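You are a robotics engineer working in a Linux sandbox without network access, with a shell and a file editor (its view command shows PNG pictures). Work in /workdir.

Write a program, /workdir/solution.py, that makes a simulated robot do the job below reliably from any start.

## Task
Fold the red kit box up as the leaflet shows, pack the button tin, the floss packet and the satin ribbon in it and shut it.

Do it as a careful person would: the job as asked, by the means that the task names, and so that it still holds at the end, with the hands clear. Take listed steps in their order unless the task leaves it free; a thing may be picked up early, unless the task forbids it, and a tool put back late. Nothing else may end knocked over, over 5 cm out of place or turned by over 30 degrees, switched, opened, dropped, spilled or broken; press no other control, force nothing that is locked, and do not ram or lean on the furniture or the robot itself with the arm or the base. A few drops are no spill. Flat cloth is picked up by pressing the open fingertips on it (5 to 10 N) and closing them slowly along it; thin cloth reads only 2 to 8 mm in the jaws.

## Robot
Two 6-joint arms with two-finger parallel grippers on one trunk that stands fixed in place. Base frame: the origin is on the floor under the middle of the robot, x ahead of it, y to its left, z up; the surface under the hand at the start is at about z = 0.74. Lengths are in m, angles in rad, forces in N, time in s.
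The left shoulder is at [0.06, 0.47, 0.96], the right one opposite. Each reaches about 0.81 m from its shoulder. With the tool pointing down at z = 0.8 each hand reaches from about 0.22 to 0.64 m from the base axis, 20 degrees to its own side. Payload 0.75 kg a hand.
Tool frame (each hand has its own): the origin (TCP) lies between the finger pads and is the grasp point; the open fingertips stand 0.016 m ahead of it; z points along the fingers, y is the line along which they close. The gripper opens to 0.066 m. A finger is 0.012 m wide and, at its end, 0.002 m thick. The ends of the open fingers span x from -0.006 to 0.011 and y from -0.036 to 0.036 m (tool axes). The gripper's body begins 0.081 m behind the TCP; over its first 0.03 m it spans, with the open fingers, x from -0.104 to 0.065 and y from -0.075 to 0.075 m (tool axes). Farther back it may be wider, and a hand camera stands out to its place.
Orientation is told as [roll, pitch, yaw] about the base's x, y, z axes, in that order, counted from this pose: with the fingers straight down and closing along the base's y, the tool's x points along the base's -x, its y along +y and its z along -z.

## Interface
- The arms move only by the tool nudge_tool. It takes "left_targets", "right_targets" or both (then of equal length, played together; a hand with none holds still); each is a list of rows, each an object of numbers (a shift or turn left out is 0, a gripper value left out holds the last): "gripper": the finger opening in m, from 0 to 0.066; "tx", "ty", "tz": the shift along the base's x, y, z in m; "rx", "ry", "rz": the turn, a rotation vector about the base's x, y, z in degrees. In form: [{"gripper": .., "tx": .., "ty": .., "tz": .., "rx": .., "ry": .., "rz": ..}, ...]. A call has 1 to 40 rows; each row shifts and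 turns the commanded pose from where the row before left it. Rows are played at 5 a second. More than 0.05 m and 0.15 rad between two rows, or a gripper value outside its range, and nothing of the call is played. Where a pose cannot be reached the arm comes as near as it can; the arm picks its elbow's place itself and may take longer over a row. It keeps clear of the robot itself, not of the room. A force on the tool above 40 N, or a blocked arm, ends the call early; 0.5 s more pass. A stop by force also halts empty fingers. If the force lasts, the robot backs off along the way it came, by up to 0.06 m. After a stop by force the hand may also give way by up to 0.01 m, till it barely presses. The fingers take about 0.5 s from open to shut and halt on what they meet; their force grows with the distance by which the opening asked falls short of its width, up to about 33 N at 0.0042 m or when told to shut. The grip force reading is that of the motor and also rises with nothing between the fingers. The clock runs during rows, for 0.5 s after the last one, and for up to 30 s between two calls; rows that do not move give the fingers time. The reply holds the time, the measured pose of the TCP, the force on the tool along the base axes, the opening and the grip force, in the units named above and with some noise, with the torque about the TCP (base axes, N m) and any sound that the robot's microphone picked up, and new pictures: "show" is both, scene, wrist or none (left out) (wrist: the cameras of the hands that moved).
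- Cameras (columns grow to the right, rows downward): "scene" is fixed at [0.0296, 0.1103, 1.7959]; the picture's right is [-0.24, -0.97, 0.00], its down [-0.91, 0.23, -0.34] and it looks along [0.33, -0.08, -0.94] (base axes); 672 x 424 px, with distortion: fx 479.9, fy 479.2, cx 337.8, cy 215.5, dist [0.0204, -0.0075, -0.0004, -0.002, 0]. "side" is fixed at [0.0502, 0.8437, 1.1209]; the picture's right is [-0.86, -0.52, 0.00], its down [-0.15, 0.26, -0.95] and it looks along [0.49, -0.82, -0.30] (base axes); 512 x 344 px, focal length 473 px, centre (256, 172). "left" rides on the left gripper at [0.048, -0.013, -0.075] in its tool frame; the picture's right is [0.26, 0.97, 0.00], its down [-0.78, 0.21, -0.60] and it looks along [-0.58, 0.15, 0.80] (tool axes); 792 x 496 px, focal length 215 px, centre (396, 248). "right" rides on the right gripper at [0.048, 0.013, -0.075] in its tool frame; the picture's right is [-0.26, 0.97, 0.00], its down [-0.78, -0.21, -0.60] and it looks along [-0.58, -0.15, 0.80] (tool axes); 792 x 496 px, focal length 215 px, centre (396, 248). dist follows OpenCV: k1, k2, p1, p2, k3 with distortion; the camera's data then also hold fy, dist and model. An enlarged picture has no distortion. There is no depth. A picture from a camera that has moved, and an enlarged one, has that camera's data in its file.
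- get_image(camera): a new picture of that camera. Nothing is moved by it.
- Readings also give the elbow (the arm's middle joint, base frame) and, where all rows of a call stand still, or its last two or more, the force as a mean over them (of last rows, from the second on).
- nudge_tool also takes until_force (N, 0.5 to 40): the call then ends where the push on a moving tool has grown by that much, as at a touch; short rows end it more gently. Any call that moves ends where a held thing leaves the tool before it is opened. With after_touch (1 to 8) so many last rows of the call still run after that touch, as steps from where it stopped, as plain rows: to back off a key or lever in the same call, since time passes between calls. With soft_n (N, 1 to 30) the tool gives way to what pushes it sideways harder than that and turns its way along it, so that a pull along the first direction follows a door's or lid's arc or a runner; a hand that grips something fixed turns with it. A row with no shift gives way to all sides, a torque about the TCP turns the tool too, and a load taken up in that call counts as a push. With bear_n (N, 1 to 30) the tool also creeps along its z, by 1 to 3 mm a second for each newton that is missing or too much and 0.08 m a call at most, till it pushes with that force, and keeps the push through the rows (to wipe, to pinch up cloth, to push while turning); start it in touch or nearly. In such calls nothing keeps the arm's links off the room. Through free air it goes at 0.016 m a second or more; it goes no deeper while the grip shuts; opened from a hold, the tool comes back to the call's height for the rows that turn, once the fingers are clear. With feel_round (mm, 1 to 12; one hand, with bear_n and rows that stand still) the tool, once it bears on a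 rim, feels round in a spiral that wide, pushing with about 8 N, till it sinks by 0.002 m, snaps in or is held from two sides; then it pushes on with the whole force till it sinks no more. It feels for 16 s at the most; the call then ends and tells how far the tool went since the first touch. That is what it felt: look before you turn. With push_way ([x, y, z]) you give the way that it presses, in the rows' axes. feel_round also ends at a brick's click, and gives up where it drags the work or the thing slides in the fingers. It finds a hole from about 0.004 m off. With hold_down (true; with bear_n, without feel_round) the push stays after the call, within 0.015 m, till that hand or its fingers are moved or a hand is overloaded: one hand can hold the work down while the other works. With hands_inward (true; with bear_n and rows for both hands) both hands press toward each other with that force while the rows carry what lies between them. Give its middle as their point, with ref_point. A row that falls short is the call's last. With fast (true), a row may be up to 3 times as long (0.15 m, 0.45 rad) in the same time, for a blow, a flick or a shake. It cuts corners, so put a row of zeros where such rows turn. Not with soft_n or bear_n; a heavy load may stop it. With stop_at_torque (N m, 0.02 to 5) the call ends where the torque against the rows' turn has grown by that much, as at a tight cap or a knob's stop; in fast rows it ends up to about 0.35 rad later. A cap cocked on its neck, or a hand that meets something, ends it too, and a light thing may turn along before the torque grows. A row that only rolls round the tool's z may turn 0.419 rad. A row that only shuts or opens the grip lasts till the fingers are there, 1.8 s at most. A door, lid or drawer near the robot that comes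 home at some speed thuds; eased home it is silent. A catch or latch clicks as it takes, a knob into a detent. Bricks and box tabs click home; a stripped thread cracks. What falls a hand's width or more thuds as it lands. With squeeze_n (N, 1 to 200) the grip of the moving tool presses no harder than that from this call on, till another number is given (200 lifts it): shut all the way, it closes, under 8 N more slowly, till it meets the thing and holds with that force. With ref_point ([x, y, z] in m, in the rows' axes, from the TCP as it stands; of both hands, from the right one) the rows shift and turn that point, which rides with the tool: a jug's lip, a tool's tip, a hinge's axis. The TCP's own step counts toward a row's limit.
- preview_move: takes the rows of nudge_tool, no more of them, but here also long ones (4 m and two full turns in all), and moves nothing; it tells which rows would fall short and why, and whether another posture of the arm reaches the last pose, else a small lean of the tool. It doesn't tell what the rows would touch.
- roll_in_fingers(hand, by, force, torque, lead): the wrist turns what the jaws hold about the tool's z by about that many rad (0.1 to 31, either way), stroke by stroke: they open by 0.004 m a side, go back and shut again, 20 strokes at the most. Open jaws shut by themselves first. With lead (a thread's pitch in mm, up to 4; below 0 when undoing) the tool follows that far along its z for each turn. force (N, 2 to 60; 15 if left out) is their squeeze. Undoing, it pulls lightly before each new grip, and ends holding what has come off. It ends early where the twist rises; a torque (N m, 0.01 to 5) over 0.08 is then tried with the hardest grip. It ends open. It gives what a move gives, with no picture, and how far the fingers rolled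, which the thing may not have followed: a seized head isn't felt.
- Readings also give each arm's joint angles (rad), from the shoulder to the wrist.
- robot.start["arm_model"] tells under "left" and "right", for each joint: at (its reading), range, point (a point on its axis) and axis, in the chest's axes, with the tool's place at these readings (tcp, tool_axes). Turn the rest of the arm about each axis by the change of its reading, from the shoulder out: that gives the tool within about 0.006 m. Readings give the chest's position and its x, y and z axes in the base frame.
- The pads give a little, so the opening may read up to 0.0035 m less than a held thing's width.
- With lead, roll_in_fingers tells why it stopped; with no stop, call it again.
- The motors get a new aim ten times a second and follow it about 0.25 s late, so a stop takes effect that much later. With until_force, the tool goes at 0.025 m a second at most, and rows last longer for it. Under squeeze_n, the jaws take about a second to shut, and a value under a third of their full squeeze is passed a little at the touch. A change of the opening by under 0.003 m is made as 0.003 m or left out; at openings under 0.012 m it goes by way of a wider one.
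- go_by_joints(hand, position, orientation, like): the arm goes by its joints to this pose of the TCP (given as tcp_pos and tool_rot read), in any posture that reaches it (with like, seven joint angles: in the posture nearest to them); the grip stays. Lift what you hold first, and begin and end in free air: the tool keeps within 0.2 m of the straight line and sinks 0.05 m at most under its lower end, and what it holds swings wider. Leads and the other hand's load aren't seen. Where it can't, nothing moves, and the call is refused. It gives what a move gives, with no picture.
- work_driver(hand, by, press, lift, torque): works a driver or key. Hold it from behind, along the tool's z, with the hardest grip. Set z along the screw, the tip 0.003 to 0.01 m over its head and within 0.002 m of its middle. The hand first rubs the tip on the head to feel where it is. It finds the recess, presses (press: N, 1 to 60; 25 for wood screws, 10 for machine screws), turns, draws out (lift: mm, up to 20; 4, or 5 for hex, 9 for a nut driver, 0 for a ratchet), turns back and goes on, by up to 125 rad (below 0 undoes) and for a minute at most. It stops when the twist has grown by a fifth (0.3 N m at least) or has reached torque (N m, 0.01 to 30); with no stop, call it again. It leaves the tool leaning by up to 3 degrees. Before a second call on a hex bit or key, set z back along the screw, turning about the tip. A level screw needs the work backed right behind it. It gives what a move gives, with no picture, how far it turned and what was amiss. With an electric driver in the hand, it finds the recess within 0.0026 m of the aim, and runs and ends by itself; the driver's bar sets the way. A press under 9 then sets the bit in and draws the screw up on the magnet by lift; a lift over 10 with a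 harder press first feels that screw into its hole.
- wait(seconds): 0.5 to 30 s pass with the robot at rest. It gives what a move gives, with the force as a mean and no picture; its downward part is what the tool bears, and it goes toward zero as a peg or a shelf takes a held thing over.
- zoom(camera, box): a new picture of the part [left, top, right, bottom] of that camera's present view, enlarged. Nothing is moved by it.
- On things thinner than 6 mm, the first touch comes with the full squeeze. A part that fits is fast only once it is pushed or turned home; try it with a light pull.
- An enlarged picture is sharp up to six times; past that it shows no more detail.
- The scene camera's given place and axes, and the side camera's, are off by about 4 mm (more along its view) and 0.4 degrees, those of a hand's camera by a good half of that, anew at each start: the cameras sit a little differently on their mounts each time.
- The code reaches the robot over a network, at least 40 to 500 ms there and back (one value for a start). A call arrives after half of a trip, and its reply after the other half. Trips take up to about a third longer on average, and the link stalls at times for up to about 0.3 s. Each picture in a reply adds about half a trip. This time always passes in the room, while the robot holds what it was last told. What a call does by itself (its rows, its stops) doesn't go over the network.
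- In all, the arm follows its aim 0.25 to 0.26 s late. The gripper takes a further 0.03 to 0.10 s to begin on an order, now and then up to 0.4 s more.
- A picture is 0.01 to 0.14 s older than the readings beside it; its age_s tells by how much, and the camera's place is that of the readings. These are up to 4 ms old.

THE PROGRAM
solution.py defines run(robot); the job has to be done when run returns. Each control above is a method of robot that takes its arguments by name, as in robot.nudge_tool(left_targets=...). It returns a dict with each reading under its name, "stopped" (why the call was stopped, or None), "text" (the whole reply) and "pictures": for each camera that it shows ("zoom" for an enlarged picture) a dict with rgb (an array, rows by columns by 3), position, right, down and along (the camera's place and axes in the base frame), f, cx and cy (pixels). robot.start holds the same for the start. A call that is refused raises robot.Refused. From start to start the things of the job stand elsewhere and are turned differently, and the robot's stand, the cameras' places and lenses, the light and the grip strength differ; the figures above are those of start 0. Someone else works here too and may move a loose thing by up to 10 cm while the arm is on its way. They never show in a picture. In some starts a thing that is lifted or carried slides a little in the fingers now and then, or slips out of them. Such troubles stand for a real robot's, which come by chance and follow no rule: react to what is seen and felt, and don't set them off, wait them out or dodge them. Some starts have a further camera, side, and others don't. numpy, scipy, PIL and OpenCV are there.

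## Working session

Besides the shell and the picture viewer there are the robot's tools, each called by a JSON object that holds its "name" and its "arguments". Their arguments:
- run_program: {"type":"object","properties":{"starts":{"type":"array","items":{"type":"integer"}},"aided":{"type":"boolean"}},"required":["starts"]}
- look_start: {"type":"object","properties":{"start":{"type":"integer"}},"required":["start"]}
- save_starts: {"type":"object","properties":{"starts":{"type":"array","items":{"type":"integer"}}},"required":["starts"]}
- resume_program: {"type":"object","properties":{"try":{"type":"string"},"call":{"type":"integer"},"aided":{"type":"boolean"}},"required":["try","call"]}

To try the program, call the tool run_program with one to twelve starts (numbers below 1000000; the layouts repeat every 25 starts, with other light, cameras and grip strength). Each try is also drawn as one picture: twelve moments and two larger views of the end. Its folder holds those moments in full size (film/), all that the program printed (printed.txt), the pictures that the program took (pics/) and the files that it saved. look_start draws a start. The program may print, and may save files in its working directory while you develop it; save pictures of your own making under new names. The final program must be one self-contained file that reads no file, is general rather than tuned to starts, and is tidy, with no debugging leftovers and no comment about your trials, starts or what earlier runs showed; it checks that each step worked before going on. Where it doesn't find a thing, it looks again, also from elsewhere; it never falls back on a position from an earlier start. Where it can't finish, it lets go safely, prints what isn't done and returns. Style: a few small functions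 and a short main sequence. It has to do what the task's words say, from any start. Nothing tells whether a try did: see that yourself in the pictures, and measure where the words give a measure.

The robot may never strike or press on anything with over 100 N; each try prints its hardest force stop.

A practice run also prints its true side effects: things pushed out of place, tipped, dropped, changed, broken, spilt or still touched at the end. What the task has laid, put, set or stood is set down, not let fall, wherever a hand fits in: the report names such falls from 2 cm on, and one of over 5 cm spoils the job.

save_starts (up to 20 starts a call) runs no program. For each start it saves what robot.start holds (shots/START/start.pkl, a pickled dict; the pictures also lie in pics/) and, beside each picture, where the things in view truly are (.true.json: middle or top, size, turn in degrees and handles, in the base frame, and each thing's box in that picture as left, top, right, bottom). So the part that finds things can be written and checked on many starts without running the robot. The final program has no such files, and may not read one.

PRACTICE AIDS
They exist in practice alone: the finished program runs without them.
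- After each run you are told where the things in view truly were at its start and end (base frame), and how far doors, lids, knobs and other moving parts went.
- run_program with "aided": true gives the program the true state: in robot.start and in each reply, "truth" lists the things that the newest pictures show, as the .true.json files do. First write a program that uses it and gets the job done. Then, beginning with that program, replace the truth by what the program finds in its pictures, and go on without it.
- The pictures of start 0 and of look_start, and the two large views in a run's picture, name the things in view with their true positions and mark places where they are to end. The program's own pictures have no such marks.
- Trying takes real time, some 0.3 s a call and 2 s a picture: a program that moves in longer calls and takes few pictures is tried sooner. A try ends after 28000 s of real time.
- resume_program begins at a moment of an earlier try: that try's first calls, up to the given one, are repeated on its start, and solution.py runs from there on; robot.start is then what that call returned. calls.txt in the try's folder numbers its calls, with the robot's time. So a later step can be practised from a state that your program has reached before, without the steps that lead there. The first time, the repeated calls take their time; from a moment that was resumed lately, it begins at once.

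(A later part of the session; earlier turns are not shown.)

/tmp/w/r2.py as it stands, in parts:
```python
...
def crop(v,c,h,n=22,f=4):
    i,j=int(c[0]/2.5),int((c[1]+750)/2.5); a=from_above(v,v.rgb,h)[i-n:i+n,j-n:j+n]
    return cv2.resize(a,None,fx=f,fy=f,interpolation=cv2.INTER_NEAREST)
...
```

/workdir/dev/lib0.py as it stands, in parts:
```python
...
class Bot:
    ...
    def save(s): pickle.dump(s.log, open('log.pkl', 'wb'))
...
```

{"name": "run_program", "arguments": {"starts": [47,134,72,122,159,116,141,112,135,145,128,119]}}

```text
start 47: the program ran to its end; ended at 1261 s after 490 calls; force stops 0; side effects: none; picture: runs/080_start47/film.png
truly, at the start (base frame, m): red kit box middle [0.462, -0.092, 0.741], turned 2.0 degrees; button tin middle [0.551, 0.361, 0.749], turned 149.0 degrees; red kit box inside top [0.462, -0.091, 0.742], turned 2.0 degrees; floss packet middle [0.371, 0.367, 0.749], turned 66.0 degrees; satin ribbon middle [0.541, -0.362, 0.749], turned -40.0 degrees; red kit box left side middle [0.355, -0.097, 0.741], turned to -0.0 degrees (shut 90.0, open 0.0); red kit box left front ear middle [0.36, -0.208, 0.741], turned to -0.0 degrees (shut 90.0, open 0.0); red kit box left back ear middle [0.351, 0.013, 0.741], turned to 0.0 degrees (shut 90.0, open 0.0); red kit box front wall middle [0.467, -0.203, 0.741], turned to -0.0 degrees (shut 90.0, open 0.0); red kit box wall top middle [0.468, -0.231, 0.741], turned to -0.0 degrees (shut 90.0, open 0.0); red kit box inner wall middle [0.469, -0.259, 0.741], turned to -0.0 degrees (shut 90.0, open 0.0); red kit box back wall middle [0.457, 0.019, 0.741], turned to -0.0 degrees (shut 90.0, open 0.0); red kit box left lid wing middle [0.355, 0.125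, 0.741], turned to 0.0 degrees (shut 90.0, open 0.0); red kit box right side middle [0.569, -0.087, 0.741], turned to -0.0 degrees (shut 90.0, open 0.0); red kit box right front ear middle [0.574, -0.199, 0.741], turned to -0.0 degrees (shut 90.0, open 0.0); red kit box right back ear middle [0.564, 0.022, 0.741], turned to 0.0 degrees (shut 90.0, open 0.0)
truly, at the end (base frame, m): red kit box middle [0.395, 0.005, 0.741], turned -1.0 degrees; button tin middle [0.423, 0.04, 0.751], turned -92.0 degrees; red kit box inside top [0.395, 0.007, 0.742], turned -1.0 degrees; floss packet middle [0.365, 0.032, 0.751], turned -91.0 degrees; satin ribbon middle [0.415, -0.035, 0.751], turned 49.0 degrees; red kit box left back ear middle [0.342, 0.085, 0.767], turned to 97.4 degrees (shut 90.0, open 0.0); corner post middle [0.42, -0.85, 0.793], turned -90.0 degrees
truly, parts that move: red kit box left side turns from 90 (shut) to 0 (open) degrees: -0 at the start, -0 to 148.3 on the way, 89.6 at the end; red kit box left front ear turns from 90 (shut) to 0 (open) degrees: -0 at the start, -26 to 131.9 on the way, 89.6 at the end; red kit box left back ear turns from 90 (shut) to 0 (open) degrees: 0 at the start, -26 to 164.9 on the way, 97.4 at the end; red kit box front wall turns from 90 (shut) to 0 (open) degrees: -0 at the start, -0 to 90.5 on the way, 89.5 at the end; red kit box wall top turns from 90 (shut) to 0 (open) degrees: -0 at the start, -0.1 to 105.2 on the way, 94.6 at the end; red kit box inner wall turns from 90 (shut) to 0 (open) degrees: -0 at the start, -0.1 to 92.2 on the way, 84.6 at the end; red kit box back wall turns from 90 (shut) to 0 (open) degrees: -0 at the start, -0.7 to 90.6 on the way, 88.8 at the end; red kit box left lid wing turns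 from 90 (shut) to 0 (open) degrees: 0 at the start, 0 to 157.4 on the way, 93.5 at the end
The box is folded, packed and shut.

start 134: the program ran to its end; ended at 1273 s after 442 calls; force stops 0; side effects: none; picture: runs/080_start134/film.png
truly, at the start (base frame, m): red kit box middle [0.436, -0.056, 0.741], turned 11.0 degrees; button tin middle [0.652, 0.386, 0.749], turned 138.0 degrees; red kit box inside top [0.435, -0.055, 0.742], turned 11.0 degrees; floss packet middle [0.439, 0.378, 0.749], turned 170.0 degrees; satin ribbon middle [0.473, -0.321, 0.749], turned -15.0 degrees; red kit box lid flap middle [0.377, 0.259, 0.741], turned to 0.0 degrees (shut 90.0, open 0.0); red kit box lid middle [0.396, 0.158, 0.741], turned to 0.0 degrees (shut 90.0, open 0.0); red kit box left lid wing middle [0.298, 0.144, 0.741], turned to 0.0 degrees (shut 90.0, open 0.0); red kit box right lid wing middle [0.491, 0.18, 0.741], turned to 0.0 degrees (shut 90.0, open 0.0); red kit box left side middle [0.33, -0.075, 0.741], turned to 0.0 degrees (shut 90.0, open 0.0); red kit box back wall middle [0.415, 0.053, 0.741], turned to -0.0 degrees (shut 90.0, open 0.0); red kit box left back ear middle [0.31, 0.033, 0.741], turned to 0.0 degrees (shut 90.0, open 0.0); red kit box left front ear middle [0.351, -0.185, 0.741], turned to -0.0 degrees (shut 90.0, open 0.0); red kit box right back ear middle [0.52, 0.072, 0.741], turned to 0.0 degrees (shut 90.0, open 0.0); red kit box front wall middle [0.456, -0.165, 0.741], turned to -0.0 degrees (shut 90.0, open 0.0); red kit box wall top middle [0.461, -0.193, 0.741], turned to -0.0 degrees (shut 90.0, open 0.0)
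truly, at the end (base frame, m): red kit box middle [0.408, -0.007, 0.741], turned -1.0 degrees; button tin middle [0.437, 0.023, 0.751], turned 88.0 degrees; red kit box inside top [0.408, -0.006, 0.742], turned -1.0 degrees; floss packet middle [0.38, 0.024, 0.751], turned 89.0 degrees; satin ribbon middle [0.426, -0.05, 0.751], turned -106.0 degrees; red kit box wall top middle [0.406, -0.089, 0.793], turned to 95.5 degrees (shut 90.0, open 0.0); red kit box left front ear middle [0.354, -0.088, 0.767], turned to 89.6 degrees (shut 90.0, open 0.0)
truly, parts that move: red kit box lid flap turns from 90 (shut) to 0 (open) degrees: 0 at the start, 0 to 122.1 on the way, 86.4 at the end; red kit box lid turns from 90 (shut) to 0 (open) degrees: 0 at the start, -1 to 93.5 on the way, 93.5 at the end; red kit box left lid wing turns from 90 (shut) to 0 (open) degrees: 0 at the start, 0 to 157.6 on the way, 93.8 at the end; red kit box right lid wing turns from 90 (shut) to 0 (open) degrees: 0 at the start, 0 to 151.4 on the way, 89.9 at the end; red kit box left side turns from 90 (shut) to 0 (open) degrees: 0 at the start, 0 to 150.1 on the way, 89.7 at the end; red kit box back wall turns from 90 (shut) to 0 (open) degrees: -0 at the start, -1.1 to 90.6 on the way, 88.4 at the end; red kit box left back ear turns from 90 (shut) to 0 (open) degrees: 0 at the start, -27.7 to 163.8 on the way, 96 at the end; red kit box left front ear turns from 90 (shut) to 0 (open) degrees: -0 at the start, -27.7 to 134 on the way, 89.6 at the end
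The box is folded, packed and shut.

start 72: the program ran to its end; ended at 1231 s after 437 calls; force stops 0; side effects: none; picture: runs/080_start72/film.png
truly, at the start (base frame, m): red kit box middle [0.462, -0.092, 0.741], turned 2.0 degrees; button tin middle [0.551, 0.361, 0.749], turned 149.0 degrees; red kit box inside top [0.462, -0.091, 0.742], turned 2.0 degrees; floss packet middle [0.371, 0.367, 0.749], turned 66.0 degrees; satin ribbon middle [0.541, -0.362, 0.749], turned -40.0 degrees; red kit box left front ear middle [0.36, -0.208, 0.741], turned to -0.0 degrees (shut 90.0, open 0.0); red kit box left side middle [0.355, -0.097, 0.741], turned to -0.0 degrees (shut 90.0, open 0.0); red kit box front wall middle [0.467, -0.203, 0.741], turned to -0.0 degrees (shut 90.0, open 0.0); red kit box wall top middle [0.468, -0.231, 0.741], turned to -0.0 degrees (shut 90.0, open 0.0); red kit box inner wall middle [0.469, -0.259, 0.741], turned to -0.0 degrees (shut 90.0, open 0.0); red kit box lid flap middle [0.449, 0.228, 0.741], turned to 0.0 degrees (shut 90.0, open 0.0); red kit box left lid wing middle [0.355, 0.125, 0.741], turned to 0.0 degrees (shut 90.0, open 0.0); red kit box left back ear middle [0.351, 0.013, 0.741], turned to 0.0 degrees (shut 90.0, open 0.0); red kit box lid middle [0.453, 0.125, 0.741], turned to 0.0 degrees (shut 90.0, open 0.0); red kit box back wall middle [0.457, 0.019, 0.741], turned to -0.0 degrees (shut 90.0, open 0.0); red kit box right front ear middle [0.574, -0.199, 0.741], turned to -0.0 degrees (shut 90.0, open 0.0)
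truly, at the end (base frame, m): red kit box middle [0.405, -0.007, 0.741], turned 0.0 degrees; button tin middle [0.435, 0.027, 0.751], turned 90.0 degrees; red kit box inside top [0.405, -0.006, 0.742], turned 0.0 degrees; floss packet middle [0.377, 0.017, 0.751], turned -90.0 degrees; satin ribbon middle [0.428, -0.045, 0.751], turned -130.0 degrees; red kit box left front ear middle [0.353, -0.089, 0.767], turned to 89.6 degrees (shut 90.0, open 0.0); red kit box wall top middle [0.405, -0.089, 0.793], turned to 91.4 degrees (shut 90.0, open 0.0); corner post middle [0.42, -0.85, 0.793], turned -90.0 degrees
truly, parts that move: red kit box left front ear turns from 90 (shut) to 0 (open) degrees: -0 at the start, -27.7 to 132.1 on the way, 89.6 at the end; red kit box left side turns from 90 (shut) to 0 (open) degrees: -0 at the start, -0 to 149.4 on the way, 89.5 at the end; red kit box front wall turns from 90 (shut) to 0 (open) degrees: -0 at the start, -0 to 90.5 on the way, 89.5 at the end; red kit box wall top turns from 90 (shut) to 0 (open) degrees: -0 at the start, -0.1 to 92.8 on the way, 91.4 at the end; red kit box inner wall turns from 90 (shut) to 0 (open) degrees: -0 at the start, -0.1 to 126.1 on the way, 87.8 at the end; red kit box lid flap turns from 90 (shut) to 0 (open) degrees: 0 at the start, 0 to 127 on the way, 88.2 at the end; red kit box left lid wing turns from 90 (shut) to 0 (open) degrees: 0 at the start, 0 to 157 on the way, 93.4 at the end; red kit box left back ear turns from 90 (shut) to 0 (open) degrees: 0 at the start, -27.7 to 165.7 on the way, 96.8 at the end
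The box is folded, packed and shut.

start 122: the program ran to its end; ended at 1212 s after 467 calls; force stops 0; side effects: none; picture: runs/080_start122/film.png
truly, at the start (base frame, m): red kit box middle [0.462, -0.092, 0.741], turned 2.0 degrees; button tin middle [0.551, 0.361, 0.749], turned 149.0 degrees; red kit box inside top [0.462, -0.091, 0.742], turned 2.0 degrees; floss packet middle [0.371, 0.367, 0.749], turned 66.0 degrees; satin ribbon middle [0.541, -0.362, 0.749], turned -40.0 degrees; red kit box left side middle [0.355, -0.097, 0.741], turned to -0.0 degrees (shut 90.0, open 0.0); red kit box left front ear middle [0.36, -0.208, 0.741], turned to -0.0 degrees (shut 90.0, open 0.0); red kit box left back ear middle [0.351, 0.013, 0.741], turned to 0.0 degrees (shut 90.0, open 0.0); red kit box front wall middle [0.467, -0.203, 0.741], turned to -0.0 degrees (shut 90.0, open 0.0); red kit box wall top middle [0.468, -0.231, 0.741], turned to -0.0 degrees (shut 90.0, open 0.0); red kit box back wall middle [0.457, 0.019, 0.741], turned to -0.0 degrees (shut 90.0, open 0.0); red kit box inner wall middle [0.469, -0.259, 0.741], turned to -0.0 degrees (shut 90.0, open 0.0); red kit box lid flap middle [0.449, 0.228, 0.741], turned to 0.0 degrees (shut 90.0, open 0.0); red kit box left lid wing middle [0.355, 0.125, 0.741], turned to 0.0 degrees (shut 90.0, open 0.0); red kit box right side middle [0.569, -0.087, 0.741], turned to -0.0 degrees (shut 90.0, open 0.0); red kit box lid middle [0.453, 0.125, 0.741], turned to 0.0 degrees (shut 90.0, open 0.0)
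truly, at the end (base frame, m): red kit box middle [0.406, -0.006, 0.741], turned 0.0 degrees; button tin middle [0.436, 0.028, 0.751], turned -91.0 degrees; red kit box inside top [0.406, -0.005, 0.742], turned 0.0 degrees; floss packet middle [0.377, 0.016, 0.751], turned -91.0 degrees; satin ribbon middle [0.425, -0.051, 0.751], turned 49.0 degrees; red kit box left front ear middle [0.354, -0.088, 0.767], turned to 89.6 degrees (shut 90.0, open 0.0); red kit box wall top middle [0.406, -0.089, 0.793], turned to 95.7 degrees (shut 90.0, open 0.0); corner post middle [0.42, -0.85, 0.793], turned -90.0 degrees
truly, parts that move: red kit box left side turns from 90 (shut) to 0 (open) degrees: -0 at the start, -0 to 150.9 on the way, 89.7 at the end; red kit box left front ear turns from 90 (shut) to 0 (open) degrees: -0 at the start, -31.4 to 130.5 on the way, 89.6 at the end; red kit box left back ear turns from 90 (shut) to 0 (open) degrees: 0 at the start, -31.3 to 166.4 on the way, 94 at the end; red kit box front wall turns from 90 (shut) to 0 (open) degrees: -0 at the start, -0 to 90.5 on the way, 89.5 at the end; red kit box wall top turns from 90 (shut) to 0 (open) degrees: -0 at the start, -0 to 105.1 on the way, 95.7 at the end; red kit box back wall turns from 90 (shut) to 0 (open) degrees: -0 at the start, -0.8 to 90.6 on the way, 88.1 at the end; red kit box inner wall turns from 90 (shut) to 0 (open) degrees: -0 at the start, -0.1 to 92.3 on the way, 83.5 at the end; red kit box lid flap turns from 90 (shut) to 0 (open) degrees: 0 at the start, 0 to 119.5 on the way, 87.6 at the end
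The box is folded, packed and shut.

start 159: the program ran to its end; ended at 1170 s after 431 calls; force stops 0; side effects: none; picture: runs/080_start159/film.png
truly, at the start (base frame, m): red kit box middle [0.436, -0.056, 0.741], turned 11.0 degrees; button tin middle [0.652, 0.386, 0.749], turned 138.0 degrees; red kit box inside top [0.435, -0.054, 0.742], turned 11.0 degrees; floss packet middle [0.439, 0.378, 0.749], turned 170.0 degrees; satin ribbon middle [0.473, -0.32, 0.749], turned -15.0 degrees; red kit box lid flap middle [0.377, 0.259, 0.741], turned to 0.0 degrees (shut 90.0, open 0.0); red kit box left side middle [0.33, -0.075, 0.741], turned to 0.0 degrees (shut 90.0, open 0.0); red kit box right lid wing middle [0.491, 0.18, 0.741], turned to 0.0 degrees (shut 90.0, open 0.0); red kit box left front ear middle [0.351, -0.185, 0.741], turned to -0.0 degrees (shut 90.0, open 0.0); red kit box lid middle [0.395, 0.158, 0.741], turned to 0.0 degrees (shut 90.0, open 0.0); red kit box front wall middle [0.456, -0.164, 0.741], turned to -0.0 degrees (shut 90.0, open 0.0); red kit box left back ear middle [0.31, 0.033, 0.741], turned to 0.0 degrees (shut 90.0, open 0.0); red kit box wall top middle [0.461, -0.192, 0.741], turned to -0.0 degrees (shut 90.0, open 0.0); red kit box inner wall middle [0.466, -0.22, 0.741], turned to -0.0 degrees (shut 90.0, open 0.0); red kit box back wall middle [0.415, 0.053, 0.741], turned to -0.0 degrees (shut 90.0, open 0.0); red kit box left lid wing middle [0.298, 0.144, 0.741], turned to 0.0 degrees (shut 90.0, open 0.0)
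truly, at the end (base frame, m): red kit box middle [0.408, -0.008, 0.741], turned -2.0 degrees; button tin middle [0.438, 0.023, 0.751], turned 88.0 degrees; red kit box inside top [0.408, -0.007, 0.742], turned -2.0 degrees; floss packet middle [0.379, 0.017, 0.751], turned -92.0 degrees; satin ribbon middle [0.425, -0.052, 0.751], turned 74.0 degrees; red kit box wall top middle [0.405, -0.09, 0.793], turned to 95.0 degrees (shut 90.0, open 0.0); red kit box left front ear middle [0.353, -0.088, 0.767], turned to 89.6 degrees (shut 90.0, open 0.0)
truly, parts that move: red kit box lid flap turns from 90 (shut) to 0 (open) degrees: 0 at the start, 0 to 121.8 on the way, 87.9 at the end; red kit box left side turns from 90 (shut) to 0 (open) degrees: 0 at the start, 0 to 149.9 on the way, 89.6 at the end; red kit box right lid wing turns from 90 (shut) to 0 (open) degrees: 0 at the start, 0 to 149.3 on the way, 88.4 at the end; red kit box left front ear turns from 90 (shut) to 0 (open) degrees: -0 at the start, -27.7 to 133.3 on the way, 89.6 at the end; red kit box lid turns from 90 (shut) to 0 (open) degrees: 0 at the start, -1.1 to 92.1 on the way, 92.1 at the end; red kit box front wall turns from 90 (shut) to 0 (open) degrees: -0 at the start, -0 to 90.5 on the way, 89.5 at the end; red kit box left back ear turns from 90 (shut) to 0 (open) degrees: 0 at the start, -27.7 to 162 on the way, 95.8 at the end; red kit box wall top turns from 90 (shut) to 0 (open) degrees: -0 at the start, -0 to 110.8 on the way, 95 at the end
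The box is folded, packed and shut.

start 116: the program ran to its end; ended at 1138 s after 446 calls; force stops 0; side effects: none; picture: runs/080_start116/film.png
truly, at the start (base frame, m): red kit box middle [0.371, 0.048, 0.741], turned 153.0 degrees; button tin middle [0.407, 0.315, 0.749], turned -29.0 degrees; red kit box inside top [0.37, 0.047, 0.742], turned 153.0 degrees; floss packet middle [0.259, 0.29, 0.749], turned -83.0 degrees; satin ribbon middle [0.542, -0.339, 0.749], turned -10.0 degrees; red kit box back wall middle [0.321, -0.051, 0.741], turned to -0.0 degrees (shut 90.0, open 0.0); red kit box left back ear middle [0.417, -0.098, 0.741], turned to 0.0 degrees (shut 90.0, open 0.0); red kit box lid middle [0.273, -0.146, 0.741], turned to 0.0 degrees (shut 90.0, open 0.0); red kit box left lid wing middle [0.359, -0.194, 0.741], turned to 0.0 degrees (shut 90.0, open 0.0); red kit box right back ear middle [0.226, -0.002, 0.741], turned to 0.0 degrees (shut 90.0, open 0.0); red kit box left side middle [0.466, 0.0, 0.741], turned to -0.0 degrees (shut 90.0, open 0.0); red kit box right lid wing middle [0.184, -0.106, 0.741], turned to 0.0 degrees (shut 90.0, open 0.0); red kit box right front ear middle [0.325, 0.196, 0.741], turned to -0.0 degrees (shut 90.0, open 0.0); red kit box inner wall middle [0.445, 0.198, 0.741], turned to -0.0 degrees (shut 90.0, open 0.0); red kit box wall top middle [0.433, 0.173, 0.741], turned to -0.0 degrees (shut 90.0, open 0.0); red kit box right side middle [0.275, 0.096, 0.741], turned to -0.0 degrees (shut 90.0, open 0.0)
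truly, at the end (base frame, m): red kit box middle [0.404, 0.005, 0.741], turned -179.0 degrees; button tin middle [0.434, 0.036, 0.751], turned -88.0 degrees; red kit box inside top [0.404, 0.004, 0.742], turned -179.0 degrees; floss packet middle [0.374, 0.027, 0.751], turned -89.0 degrees; satin ribbon middle [0.424, -0.043, 0.751], turned -158.0 degrees; red kit box right front ear middle [0.35, 0.086, 0.767], turned to 89.6 degrees (shut 90.0, open 0.0); red kit box wall top middle [0.402, 0.087, 0.793], turned to 94.7 degrees (shut 90.0, open 0.0)
truly, parts that move: red kit box back wall turns from 90 (shut) to 0 (open) degrees: -0 at the start, -0.4 to 90.6 on the way, 88.4 at the end; red kit box left back ear turns from 90 (shut) to 0 (open) degrees: 0 at the start, -9.1 to 165.3 on the way, 97.2 at the end; red kit box lid turns from 90 (shut) to 0 (open) degrees: 0 at the start, -1.1 to 93.1 on the way, 93.1 at the end; red kit box left lid wing turns from 90 (shut) to 0 (open) degrees: 0 at the start, 0 to 153.4 on the way, 90.8 at the end; red kit box right back ear turns from 90 (shut) to 0 (open) degrees: 0 at the start, -27.7 to 165 on the way, 96.8 at the end; red kit box left side turns from 90 (shut) to 0 (open) degrees: -0 at the start, -0 to 142.2 on the way, 90 at the end; red kit box right lid wing turns from 90 (shut) to 0 (open) degrees: 0 at the start, 0 to 157.9 on the way, 93.6 at the end; red kit box right front ear turns from 90 (shut) to 0 (open) degrees: -0 at the start, -27.7 to 133.4 on the way, 89.6 at the end
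The box is folded, packed and shut.

start 141: the program ran to its end; ended at 1191 s after 437 calls; force stops 0; side effects: none; picture: runs/080_start141/film.png
truly, at the start (base frame, m): red kit box middle [0.371, 0.048, 0.741], turned 153.0 degrees; button tin middle [0.407, 0.315, 0.749], turned -29.0 degrees; red kit box inside top [0.37, 0.047, 0.742], turned 153.0 degrees; floss packet middle [0.259, 0.29, 0.749], turned -83.0 degrees; satin ribbon middle [0.542, -0.339, 0.749], turned -10.0 degrees; red kit box inner wall middle [0.445, 0.198, 0.741], turned to -0.0 degrees (shut 90.0, open 0.0); red kit box wall top middle [0.433, 0.173, 0.741], turned to -0.0 degrees (shut 90.0, open 0.0); red kit box right front ear middle [0.325, 0.196, 0.741], turned to -0.0 degrees (shut 90.0, open 0.0); red kit box front wall middle [0.42, 0.147, 0.741], turned to -0.0 degrees (shut 90.0, open 0.0); red kit box back wall middle [0.321, -0.051, 0.741], turned to -0.0 degrees (shut 90.0, open 0.0); red kit box lid middle [0.273, -0.146, 0.741], turned to 0.0 degrees (shut 90.0, open 0.0); red kit box right back ear middle [0.226, -0.002, 0.741], turned to 0.0 degrees (shut 90.0, open 0.0); red kit box right lid wing middle [0.184, -0.106, 0.741], turned to 0.0 degrees (shut 90.0, open 0.0); red kit box left back ear middle [0.417, -0.098, 0.741], turned to 0.0 degrees (shut 90.0, open 0.0); red kit box left lid wing middle [0.359, -0.194, 0.741], turned to 0.0 degrees (shut 90.0, open 0.0); red kit box left front ear middle [0.516, 0.1, 0.741], turned to -0.0 degrees (shut 90.0, open 0.0)
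truly, at the end (base frame, m): red kit box middle [0.402, 0.002, 0.741], turned -179.0 degrees; button tin middle [0.429, 0.03, 0.751], turned -88.0 degrees; red kit box inside top [0.402, 0.001, 0.742], turned -179.0 degrees; floss packet middle [0.373, 0.022, 0.751], turned -88.0 degrees; satin ribbon middle [0.424, -0.043, 0.751], turned -160.0 degrees; red kit box wall top middle [0.401, 0.084, 0.793], turned to 93.1 degrees (shut 90.0, open 0.0); red kit box right front ear middle [0.349, 0.083, 0.767], turned to 89.6 degrees (shut 90.0, open 0.0)
truly, parts that move: red kit box inner wall turns from 90 (shut) to 0 (open) degrees: -0 at the start, -0 to 105.4 on the way, 86.1 at the end; red kit box wall top turns from 90 (shut) to 0 (open) degrees: -0 at the start, -0.1 to 116 on the way, 93.1 at the end; red kit box right front ear turns from 90 (shut) to 0 (open) degrees: -0 at the start, -26 to 133.9 on the way, 89.6 at the end; red kit box front wall turns from 90 (shut) to 0 (open) degrees: -0 at the start, -0 to 90.5 on the way, 89.5 at the end; red kit box back wall turns from 90 (shut) to 0 (open) degrees: -0 at the start, -1.1 to 90.6 on the way, 88.5 at the end; red kit box lid turns from 90 (shut) to 0 (open) degrees: 0 at the start, -1 to 92.5 on the way, 92.5 at the end; red kit box right back ear turns from 90 (shut) to 0 (open) degrees: 0 at the start, -25.9 to 163.8 on the way, 96.9 at the end; red kit box right lid wing turns from 90 (shut) to 0 (open) degrees: 0 at the start, 0 to 159.4 on the way, 94.8 at the end
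The box is folded, packed and shut.

start 112: the program ran to its end; ended at 1182 s after 394 calls; force stops 0; side effects: none; picture: runs/080_start112/film.png
truly, at the start (base frame, m): red kit box middle [0.461, 0.124, 0.741], turned 153.0 degrees; button tin middle [0.398, 0.37, 0.749], turned -70.0 degrees; red kit box inside top [0.461, 0.123, 0.742], turned 153.0 degrees; floss packet middle [0.618, 0.379, 0.749], turned 32.0 degrees; satin ribbon middle [0.612, -0.399, 0.749], turned 134.0 degrees; red kit box right front ear middle [0.416, 0.272, 0.741], turned to -0.0 degrees (shut 90.0, open 0.0); red kit box front wall middle [0.511, 0.223, 0.741], turned to -0.0 degrees (shut 90.0, open 0.0); red kit box wall top middle [0.524, 0.249, 0.741], turned to -0.0 degrees (shut 90.0, open 0.0); red kit box inner wall middle [0.537, 0.274, 0.741], turned to -0.0 degrees (shut 90.0, open 0.0); red kit box right side middle [0.366, 0.173, 0.741], turned to -0.0 degrees (shut 90.0, open 0.0); red kit box lid middle [0.363, -0.07, 0.741], turned to 0.0 degrees (shut 90.0, open 0.0); red kit box lid flap middle [0.317, -0.162, 0.741], turned to 0.0 degrees (shut 90.0, open 0.0); red kit box right lid wing middle [0.274, -0.029, 0.741], turned to 0.0 degrees (shut 90.0, open 0.0); red kit box left lid wing middle [0.449, -0.118, 0.741], turned to 0.0 degrees (shut 90.0, open 0.0); red kit box back wall middle [0.412, 0.026, 0.741], turned to -0.0 degrees (shut 90.0, open 0.0); red kit box right back ear middle [0.317, 0.074, 0.741], turned to 0.0 degrees (shut 90.0, open 0.0)
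truly, at the end (base frame, m): red kit box middle [0.402, 0.003, 0.741], turned -179.0 degrees; button tin middle [0.428, 0.033, 0.751], turned -89.0 degrees; red kit box inside top [0.402, 0.002, 0.742], turned -179.0 degrees; floss packet middle [0.37, 0.026, 0.751], turned 91.0 degrees; satin ribbon middle [0.424, -0.044, 0.751], turned -136.0 degrees; corner post middle [0.37, -0.85, 0.793], turned -90.0 degrees; red kit box wall top middle [0.401, 0.085, 0.793], turned to 90.5 degrees (shut 90.0, open 0.0); red kit box right front ear middle [0.349, 0.085, 0.767], turned to 89.6 degrees (shut 90.0, open 0.0)
truly, parts that move: red kit box right front ear turns from 90 (shut) to 0 (open) degrees: -0 at the start, -24.1 to 133.3 on the way, 89.6 at the end; red kit box front wall turns from 90 (shut) to 0 (open) degrees: -0 at the start, -0 to 90.5 on the way, 89.5 at the end; red kit box wall top turns from 90 (shut) to 0 (open) degrees: -0 at the start, -0.1 to 91.9 on the way, 90.5 at the end; red kit box inner wall turns from 90 (shut) to 0 (open) degrees: -0 at the start, -0 to 128 on the way, 88.7 at the end; red kit box right side turns from 90 (shut) to 0 (open) degrees: -0 at the start, -0 to 147.7 on the way, 89.3 at the end; red kit box lid turns from 90 (shut) to 0 (open) degrees: 0 at the start, -1 to 91.4 on the way, 91.4 at the end; red kit box lid flap turns from 90 (shut) to 0 (open) degrees: 0 at the start, 0 to 120.3 on the way, 88.5 at the end; red kit box right lid wing turns from 90 (shut) to 0 (open) degrees: 0 at the start, 0 to 158.1 on the way, 94.1 at the end
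The box is folded, packed and shut.

start 135: the program ran to its end; ended at 1159 s after 454 calls; force stops 0; side effects: none; picture: runs/080_start135/film.png
truly, at the start (base frame, m): red kit box middle [0.483, 0.045, 0.741], turned -174.0 degrees; button tin middle [0.686, 0.218, 0.749], turned -99.0 degrees; red kit box inside top [0.483, 0.044, 0.742], turned -174.0 degrees; floss packet middle [0.6, 0.321, 0.749], turned -133.0 degrees; satin ribbon middle [0.487, -0.374, 0.749], turned -15.0 degrees; red kit box right back ear middle [0.389, -0.076, 0.741], turned to 0.0 degrees (shut 90.0, open 0.0); red kit box right lid wing middle [0.41, -0.186, 0.741], turned to 0.0 degrees (shut 90.0, open 0.0); red kit box right side middle [0.376, 0.033, 0.741], turned to -0.0 degrees (shut 90.0, open 0.0); red kit box back wall middle [0.495, -0.065, 0.741], turned to -0.0 degrees (shut 90.0, open 0.0); red kit box lid middle [0.507, -0.171, 0.741], turned to 0.0 degrees (shut 90.0, open 0.0); red kit box right front ear middle [0.364, 0.144, 0.741], turned to -0.0 degrees (shut 90.0, open 0.0); red kit box lid flap middle [0.519, -0.273, 0.741], turned to 0.0 degrees (shut 90.0, open 0.0); red kit box left back ear middle [0.601, -0.052, 0.741], turned to 0.0 degrees (shut 90.0, open 0.0); red kit box left lid wing middle [0.605, -0.164, 0.741], turned to 0.0 degrees (shut 90.0, open 0.0); red kit box front wall middle [0.47, 0.155, 0.741], turned to -0.0 degrees (shut 90.0, open 0.0); red kit box left side middle [0.589, 0.057, 0.741], turned to -0.0 degrees (shut 90.0, open 0.0)
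truly, at the end (base frame, m): red kit box middle [0.404, 0.007, 0.741], turned -179.0 degrees; button tin middle [0.43, 0.039, 0.751], turned -89.0 degrees; red kit box inside top [0.404, 0.006, 0.742], turned -179.0 degrees; floss packet middle [0.373, 0.03, 0.751], turned -89.0 degrees; satin ribbon middle [0.426, -0.036, 0.751], turned 76.0 degrees; red kit box wall top middle [0.403, 0.089, 0.793], turned to 93.2 degrees (shut 90.0, open 0.0); red kit box right front ear middle [0.351, 0.088, 0.767], turned to 89.6 degrees (shut 90.0, open 0.0)
truly, parts that move: red kit box right back ear turns from 90 (shut) to 0 (open) degrees: 0 at the start, -24.6 to 166.7 on the way, 98.1 at the end; red kit box right lid wing turns from 90 (shut) to 0 (open) degrees: 0 at the start, 0 to 159.8 on the way, 95 at the end; red kit box right side turns from 90 (shut) to 0 (open) degrees: -0 at the start, -0 to 147.8 on the way, 89.5 at the end; red kit box back wall turns from 90 (shut) to 0 (open) degrees: -0 at the start, -0.2 to 90.6 on the way, 88.5 at the end; red kit box lid turns from 90 (shut) to 0 (open) degrees: 0 at the start, -1.1 to 92.3 on the way, 92.3 at the end; red kit box right front ear turns from 90 (shut) to 0 (open) degrees: -0 at the start, -24.6 to 130.3 on the way, 89.6 at the end; red kit box lid flap turns from 90 (shut) to 0 (open) degrees: 0 at the start, 0 to 121 on the way, 87.7 at the end; red kit box left back ear turns from 90 (shut) to 0 (open) degrees: 0 at the start, -11.4 to 165.5 on the way, 97.8 at the end
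The box is folded, packed and shut.

start 145: the program ran to its end; ended at 1266 s after 401 calls; force stops 0; side effects: none; picture: runs/080_start145/film.png
truly, at the start (base frame, m): red kit box middle [0.449, 0.012, 0.741], turned -10.0 degrees; button tin middle [0.516, 0.443, 0.749], turned 37.0 degrees; red kit box inside top [0.449, 0.014, 0.742], turned -10.0 degrees; floss packet middle [0.701, 0.288, 0.749], turned 72.0 degrees; satin ribbon middle [0.43, -0.344, 0.749], turned 40.0 degrees; red kit box left front ear middle [0.326, -0.08, 0.741], turned to -0.0 degrees (shut 90.0, open 0.0); red kit box left lid wing middle [0.389, 0.247, 0.741], turned to 0.0 degrees (shut 90.0, open 0.0); red kit box wall top middle [0.426, -0.125, 0.741], turned to -0.0 degrees (shut 90.0, open 0.0); red kit box front wall middle [0.431, -0.097, 0.741], turned to -0.0 degrees (shut 90.0, open 0.0); red kit box inner wall middle [0.422, -0.152, 0.741], turned to -0.0 degrees (shut 90.0, open 0.0); red kit box left side middle [0.344, 0.03, 0.741], turned to -0.0 degrees (shut 90.0, open 0.0); red kit box lid middle [0.485, 0.227, 0.741], turned to 0.0 degrees (shut 90.0, open 0.0); red kit box lid flap middle [0.503, 0.329, 0.741], turned to 0.0 degrees (shut 90.0, open 0.0); red kit box left back ear middle [0.362, 0.139, 0.741], turned to 0.0 degrees (shut 90.0, open 0.0); red kit box back wall middle [0.468, 0.122, 0.741], turned to -0.0 degrees (shut 90.0, open 0.0); red kit box right front ear middle [0.536, -0.115, 0.741], turned to -0.0 degrees (shut 90.0, open 0.0)
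truly, at the end (base frame, m): red kit box middle [0.397, -0.013, 0.741], turned -2.0 degrees; button tin middle [0.427, 0.02, 0.751], turned 89.0 degrees; red kit box inside top [0.397, -0.011, 0.742], turned -2.0 degrees; floss packet middle [0.369, 0.013, 0.751], turned 89.0 degrees; satin ribbon middle [0.412, -0.057, 0.751], turned 129.0 degrees; corner post middle [0.42, -0.8, 0.793], turned -90.0 degrees; red kit box wall top middle [0.395, -0.095, 0.793], turned to 93.0 degrees (shut 90.0, open 0.0); red kit box left front ear middle [0.343, -0.094, 0.767], turned to 89.6 degrees (shut 90.0, open 0.0)
truly, parts that move: red kit box left front ear turns from 90 (shut) to 0 (open) degrees: -0 at the start, -27.7 to 131.2 on the way, 89.6 at the end; red kit box left lid wing turns from 90 (shut) to 0 (open) degrees: 0 at the start, 0 to 159.2 on the way, 94.8 at the end; red kit box wall top turns from 90 (shut) to 0 (open) degrees: -0 at the start, -0 to 107.2 on the way, 93 at the end; red kit box front wall turns from 90 (shut) to 0 (open) degrees: -0 at the start, -0 to 90.5 on the way, 89.5 at the end; red kit box inner wall turns from 90 (shut) to 0 (open) degrees: -0 at the start, -0.1 to 102.2 on the way, 86.2 at the end; red kit box left side turns from 90 (shut) to 0 (open) degrees: -0 at the start, -0 to 149.7 on the way, 89.5 at the end; red kit box lid turns from 90 (shut) to 0 (open) degrees: 0 at the start, -1 to 92.5 on the way, 92.5 at the end; red kit box lid flap turns from 90 (shut) to 0 (open) degrees: 0 at the start, 0 to 122.6 on the way, 87.5 at the end
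The box is folded, packed and shut.

start 128: the program ran to its end; ended at 1294 s after 477 calls; force stops 0; side effects: none; picture: runs/080_start128/film.png
truly, at the start (base frame, m): red kit box middle [0.502, 0.2, 0.741], turned 161.0 degrees; button tin middle [0.6, 0.381, 0.751], turned 104.0 degrees; red kit box inside top [0.501, 0.199, 0.742], turned 161.0 degrees; floss packet middle [0.718, 0.427, 0.749], turned -29.0 degrees; satin ribbon middle [0.455, -0.302, 0.749], turned -123.0 degrees; red kit box right front ear middle [0.437, 0.34, 0.741], turned to -0.0 degrees (shut 90.0, open 0.0); red kit box wall top middle [0.547, 0.332, 0.741], turned to -0.0 degrees (shut 90.0, open 0.0); red kit box inner wall middle [0.556, 0.358, 0.741], turned to -0.0 degrees (shut 90.0, open 0.0); red kit box right side middle [0.4, 0.235, 0.741], turned to -0.0 degrees (shut 90.0, open 0.0); red kit box front wall middle [0.537, 0.305, 0.741], turned to -0.0 degrees (shut 90.0, open 0.0); red kit box right lid wing middle [0.337, 0.022, 0.741], turned to 0.0 degrees (shut 90.0, open 0.0); red kit box lid flap middle [0.398, -0.103, 0.741], turned to 0.0 degrees (shut 90.0, open 0.0); red kit box lid middle [0.431, -0.006, 0.741], turned to 0.0 degrees (shut 90.0, open 0.0); red kit box right back ear middle [0.365, 0.13, 0.741], turned to 0.0 degrees (shut 90.0, open 0.0); red kit box left front ear middle [0.639, 0.271, 0.741], turned to -0.0 degrees (shut 90.0, open 0.0); red kit box back wall middle [0.466, 0.095, 0.741], turned to -0.0 degrees (shut 90.0, open 0.0)
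truly, at the end (base frame, m): red kit box middle [0.396, 0.006, 0.741], turned -179.0 degrees; button tin middle [0.422, 0.031, 0.751], turned 91.0 degrees; red kit box inside top [0.396, 0.004, 0.742], turned -179.0 degrees; floss packet middle [0.365, 0.027, 0.751], turned -89.0 degrees; satin ribbon middle [0.423, -0.044, 0.751], turned 147.0 degrees; corner post middle [0.42, -0.8, 0.793], turned -90.0 degrees; red kit box right front ear middle [0.343, 0.087, 0.767], turned to 89.6 degrees (shut 90.0, open 0.0); red kit box wall top middle [0.395, 0.088, 0.793], turned to 96.4 degrees (shut 90.0, open 0.0)
truly, parts that move: red kit box right front ear turns from 90 (shut) to 0 (open) degrees: -0 at the start, -27.7 to 132.9 on the way, 89.6 at the end; red kit box wall top turns from 90 (shut) to 0 (open) degrees: -0 at the start, -0 to 113 on the way, 96.4 at the end; red kit box inner wall turns from 90 (shut) to 0 (open) degrees: -0 at the start, -0.1 to 91.6 on the way, 82.8 at the end; red kit box right side turns from 90 (shut) to 0 (open) degrees: -0 at the start, -0 to 149.7 on the way, 89.8 at the end; red kit box front wall turns from 90 (shut) to 0 (open) degrees: -0 at the start, -0 to 90.5 on the way, 89.5 at the end; red kit box right lid wing turns from 90 (shut) to 0 (open) degrees: 0 at the start, 0 to 157.1 on the way, 93.3 at the end; red kit box lid flap turns from 90 (shut) to 0 (open) degrees: 0 at the start, 0 to 125.3 on the way, 86.7 at the end; red kit box lid turns from 90 (shut) to 0 (open) degrees: 0 at the start, -1 to 93.3 on the way, 93.3 at the end
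The box is folded, packed and shut.

start 119: the program ran to its end; ended at 1257 s after 410 calls; force stops 0; side effects: none; picture: runs/080_start119/film.png
truly, at the start (base frame, m): red kit box middle [0.396, 0.103, 0.741], turned -168.0 degrees; button tin middle [0.442, 0.467, 0.749], turned 171.0 degrees; red kit box inside top [0.397, 0.102, 0.742], turned -168.0 degrees; floss packet middle [0.669, 0.303, 0.749], turned -154.0 degrees; satin ribbon middle [0.46, -0.435, 0.749], turned -45.0 degrees; red kit box inner wall middle [0.362, 0.266, 0.741], turned to -0.0 degrees (shut 90.0, open 0.0); red kit box wall top middle [0.368, 0.239, 0.741], turned to -0.0 degrees (shut 90.0, open 0.0); red kit box front wall middle [0.374, 0.211, 0.741], turned to -0.0 degrees (shut 90.0, open 0.0); red kit box right front ear middle [0.269, 0.19, 0.741], turned to -0.0 degrees (shut 90.0, open 0.0); red kit box left front ear middle [0.478, 0.234, 0.741], turned to -0.0 degrees (shut 90.0, open 0.0); red kit box right back ear middle [0.315, -0.027, 0.741], turned to 0.0 degrees (shut 90.0, open 0.0); red kit box back wall middle [0.419, -0.006, 0.741], turned to -0.0 degrees (shut 90.0, open 0.0); red kit box right lid wing middle [0.346, -0.134, 0.741], turned to 0.0 degrees (shut 90.0, open 0.0); red kit box right side middle [0.292, 0.081, 0.741], turned to -0.0 degrees (shut 90.0, open 0.0); red kit box lid middle [0.441, -0.11, 0.741], turned to 0.0 degrees (shut 90.0, open 0.0); red kit box left side middle [0.501, 0.125, 0.741], turned to -0.0 degrees (shut 90.0, open 0.0)
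truly, at the end (base frame, m): red kit box middle [0.399, 0.007, 0.741], turned -179.0 degrees; button tin middle [0.429, 0.041, 0.751], turned 91.0 degrees; red kit box inside top [0.399, 0.006, 0.742], turned -179.0 degrees; floss packet middle [0.367, 0.028, 0.751], turned -89.0 degrees; satin ribbon middle [0.429, -0.04, 0.751], turned 41.0 degrees; corner post middle [0.37, -0.85, 0.793], turned -90.0 degrees; red kit box right front ear middle [0.346, 0.089, 0.767], turned to 89.6 degrees (shut 90.0, open 0.0); red kit box wall top middle [0.398, 0.09, 0.793], turned to 95.3 degrees (shut 90.0, open 0.0)
truly, parts that move: red kit box inner wall turns from 90 (shut) to 0 (open) degrees: -0 at the start, -0.1 to 99 on the way, 83.9 at the end; red kit box wall top turns from 90 (shut) to 0 (open) degrees: -0 at the start, -0 to 112.1 on the way, 95.3 at the end; red kit box front wall turns from 90 (shut) to 0 (open) degrees: -0 at the start, -0 to 90.5 on the way, 89.5 at the end; red kit box right front ear turns from 90 (shut) to 0 (open) degrees: -0 at the start, -25.6 to 132.4 on the way, 89.6 at the end; red kit box left front ear turns from 90 (shut) to 0 (open) degrees: -0 at the start, -11.9 to 130.9 on the way, 89.6 at the end; red kit box right back ear turns from 90 (shut) to 0 (open) degrees: 0 at the start, -25.6 to 168 on the way, 98.6 at the end; red kit box back wall turns from 90 (shut) to 0 (open) degrees: -0 at the start, -2.1 to 90.6 on the way, 88.6 at the end; red kit box right lid wing turns from 90 (shut) to 0 (open) degrees: 0 at the start, 0 to 158.6 on the way, 94.4 at the end
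The box is folded, packed and shut.
```

```bash
cd /workdir; ls runs/080_start47/film | tr '\n' ' '; ls runs/080_start47/pics | tail -6; cat > /tmp/w/ends.py <<'EOF'
import glob,sys,numpy as np,cv2
from PIL import Image
ims=[]
for d in ['080_start%d'%s for s in (47,134,72,122,159,116,141,112,135,145,128,119)]+['078_start149','078_start126']:
    f=sorted(g for g in glob.glob(f'/workdir/runs/{d}/pics/*.png') if not g.endswith('scene.png'))[-1]
    im=np.array(Image.open(f).convert('RGB').crop((146,60,646,436)).resize((440,330))); cv2.putText(im,d,(5,20),0,0.6,(255,255,255),2); ims.append(im)
while len(ims)%4: ims.append(0*ims[0])
Image.fromarray(np.vstack([np.hstack(ims[k:k+4]) for k in range(0,len(ims),4)])).save('/tmp/w/ends.png')
EOF
python3 /tmp/w/ends.py
```

```text
00_0s.png 01_58s.png 02_81s.png 03_161s.png 04_264s.png 05_388s.png 06_515s.png 07_624s.png 08_732s.png 09_912s.png 10_1057s.png 11_1261s.png 509_right.json
509_right.png
527_right.json
527_right.png
528_right.json
528_right.png
```

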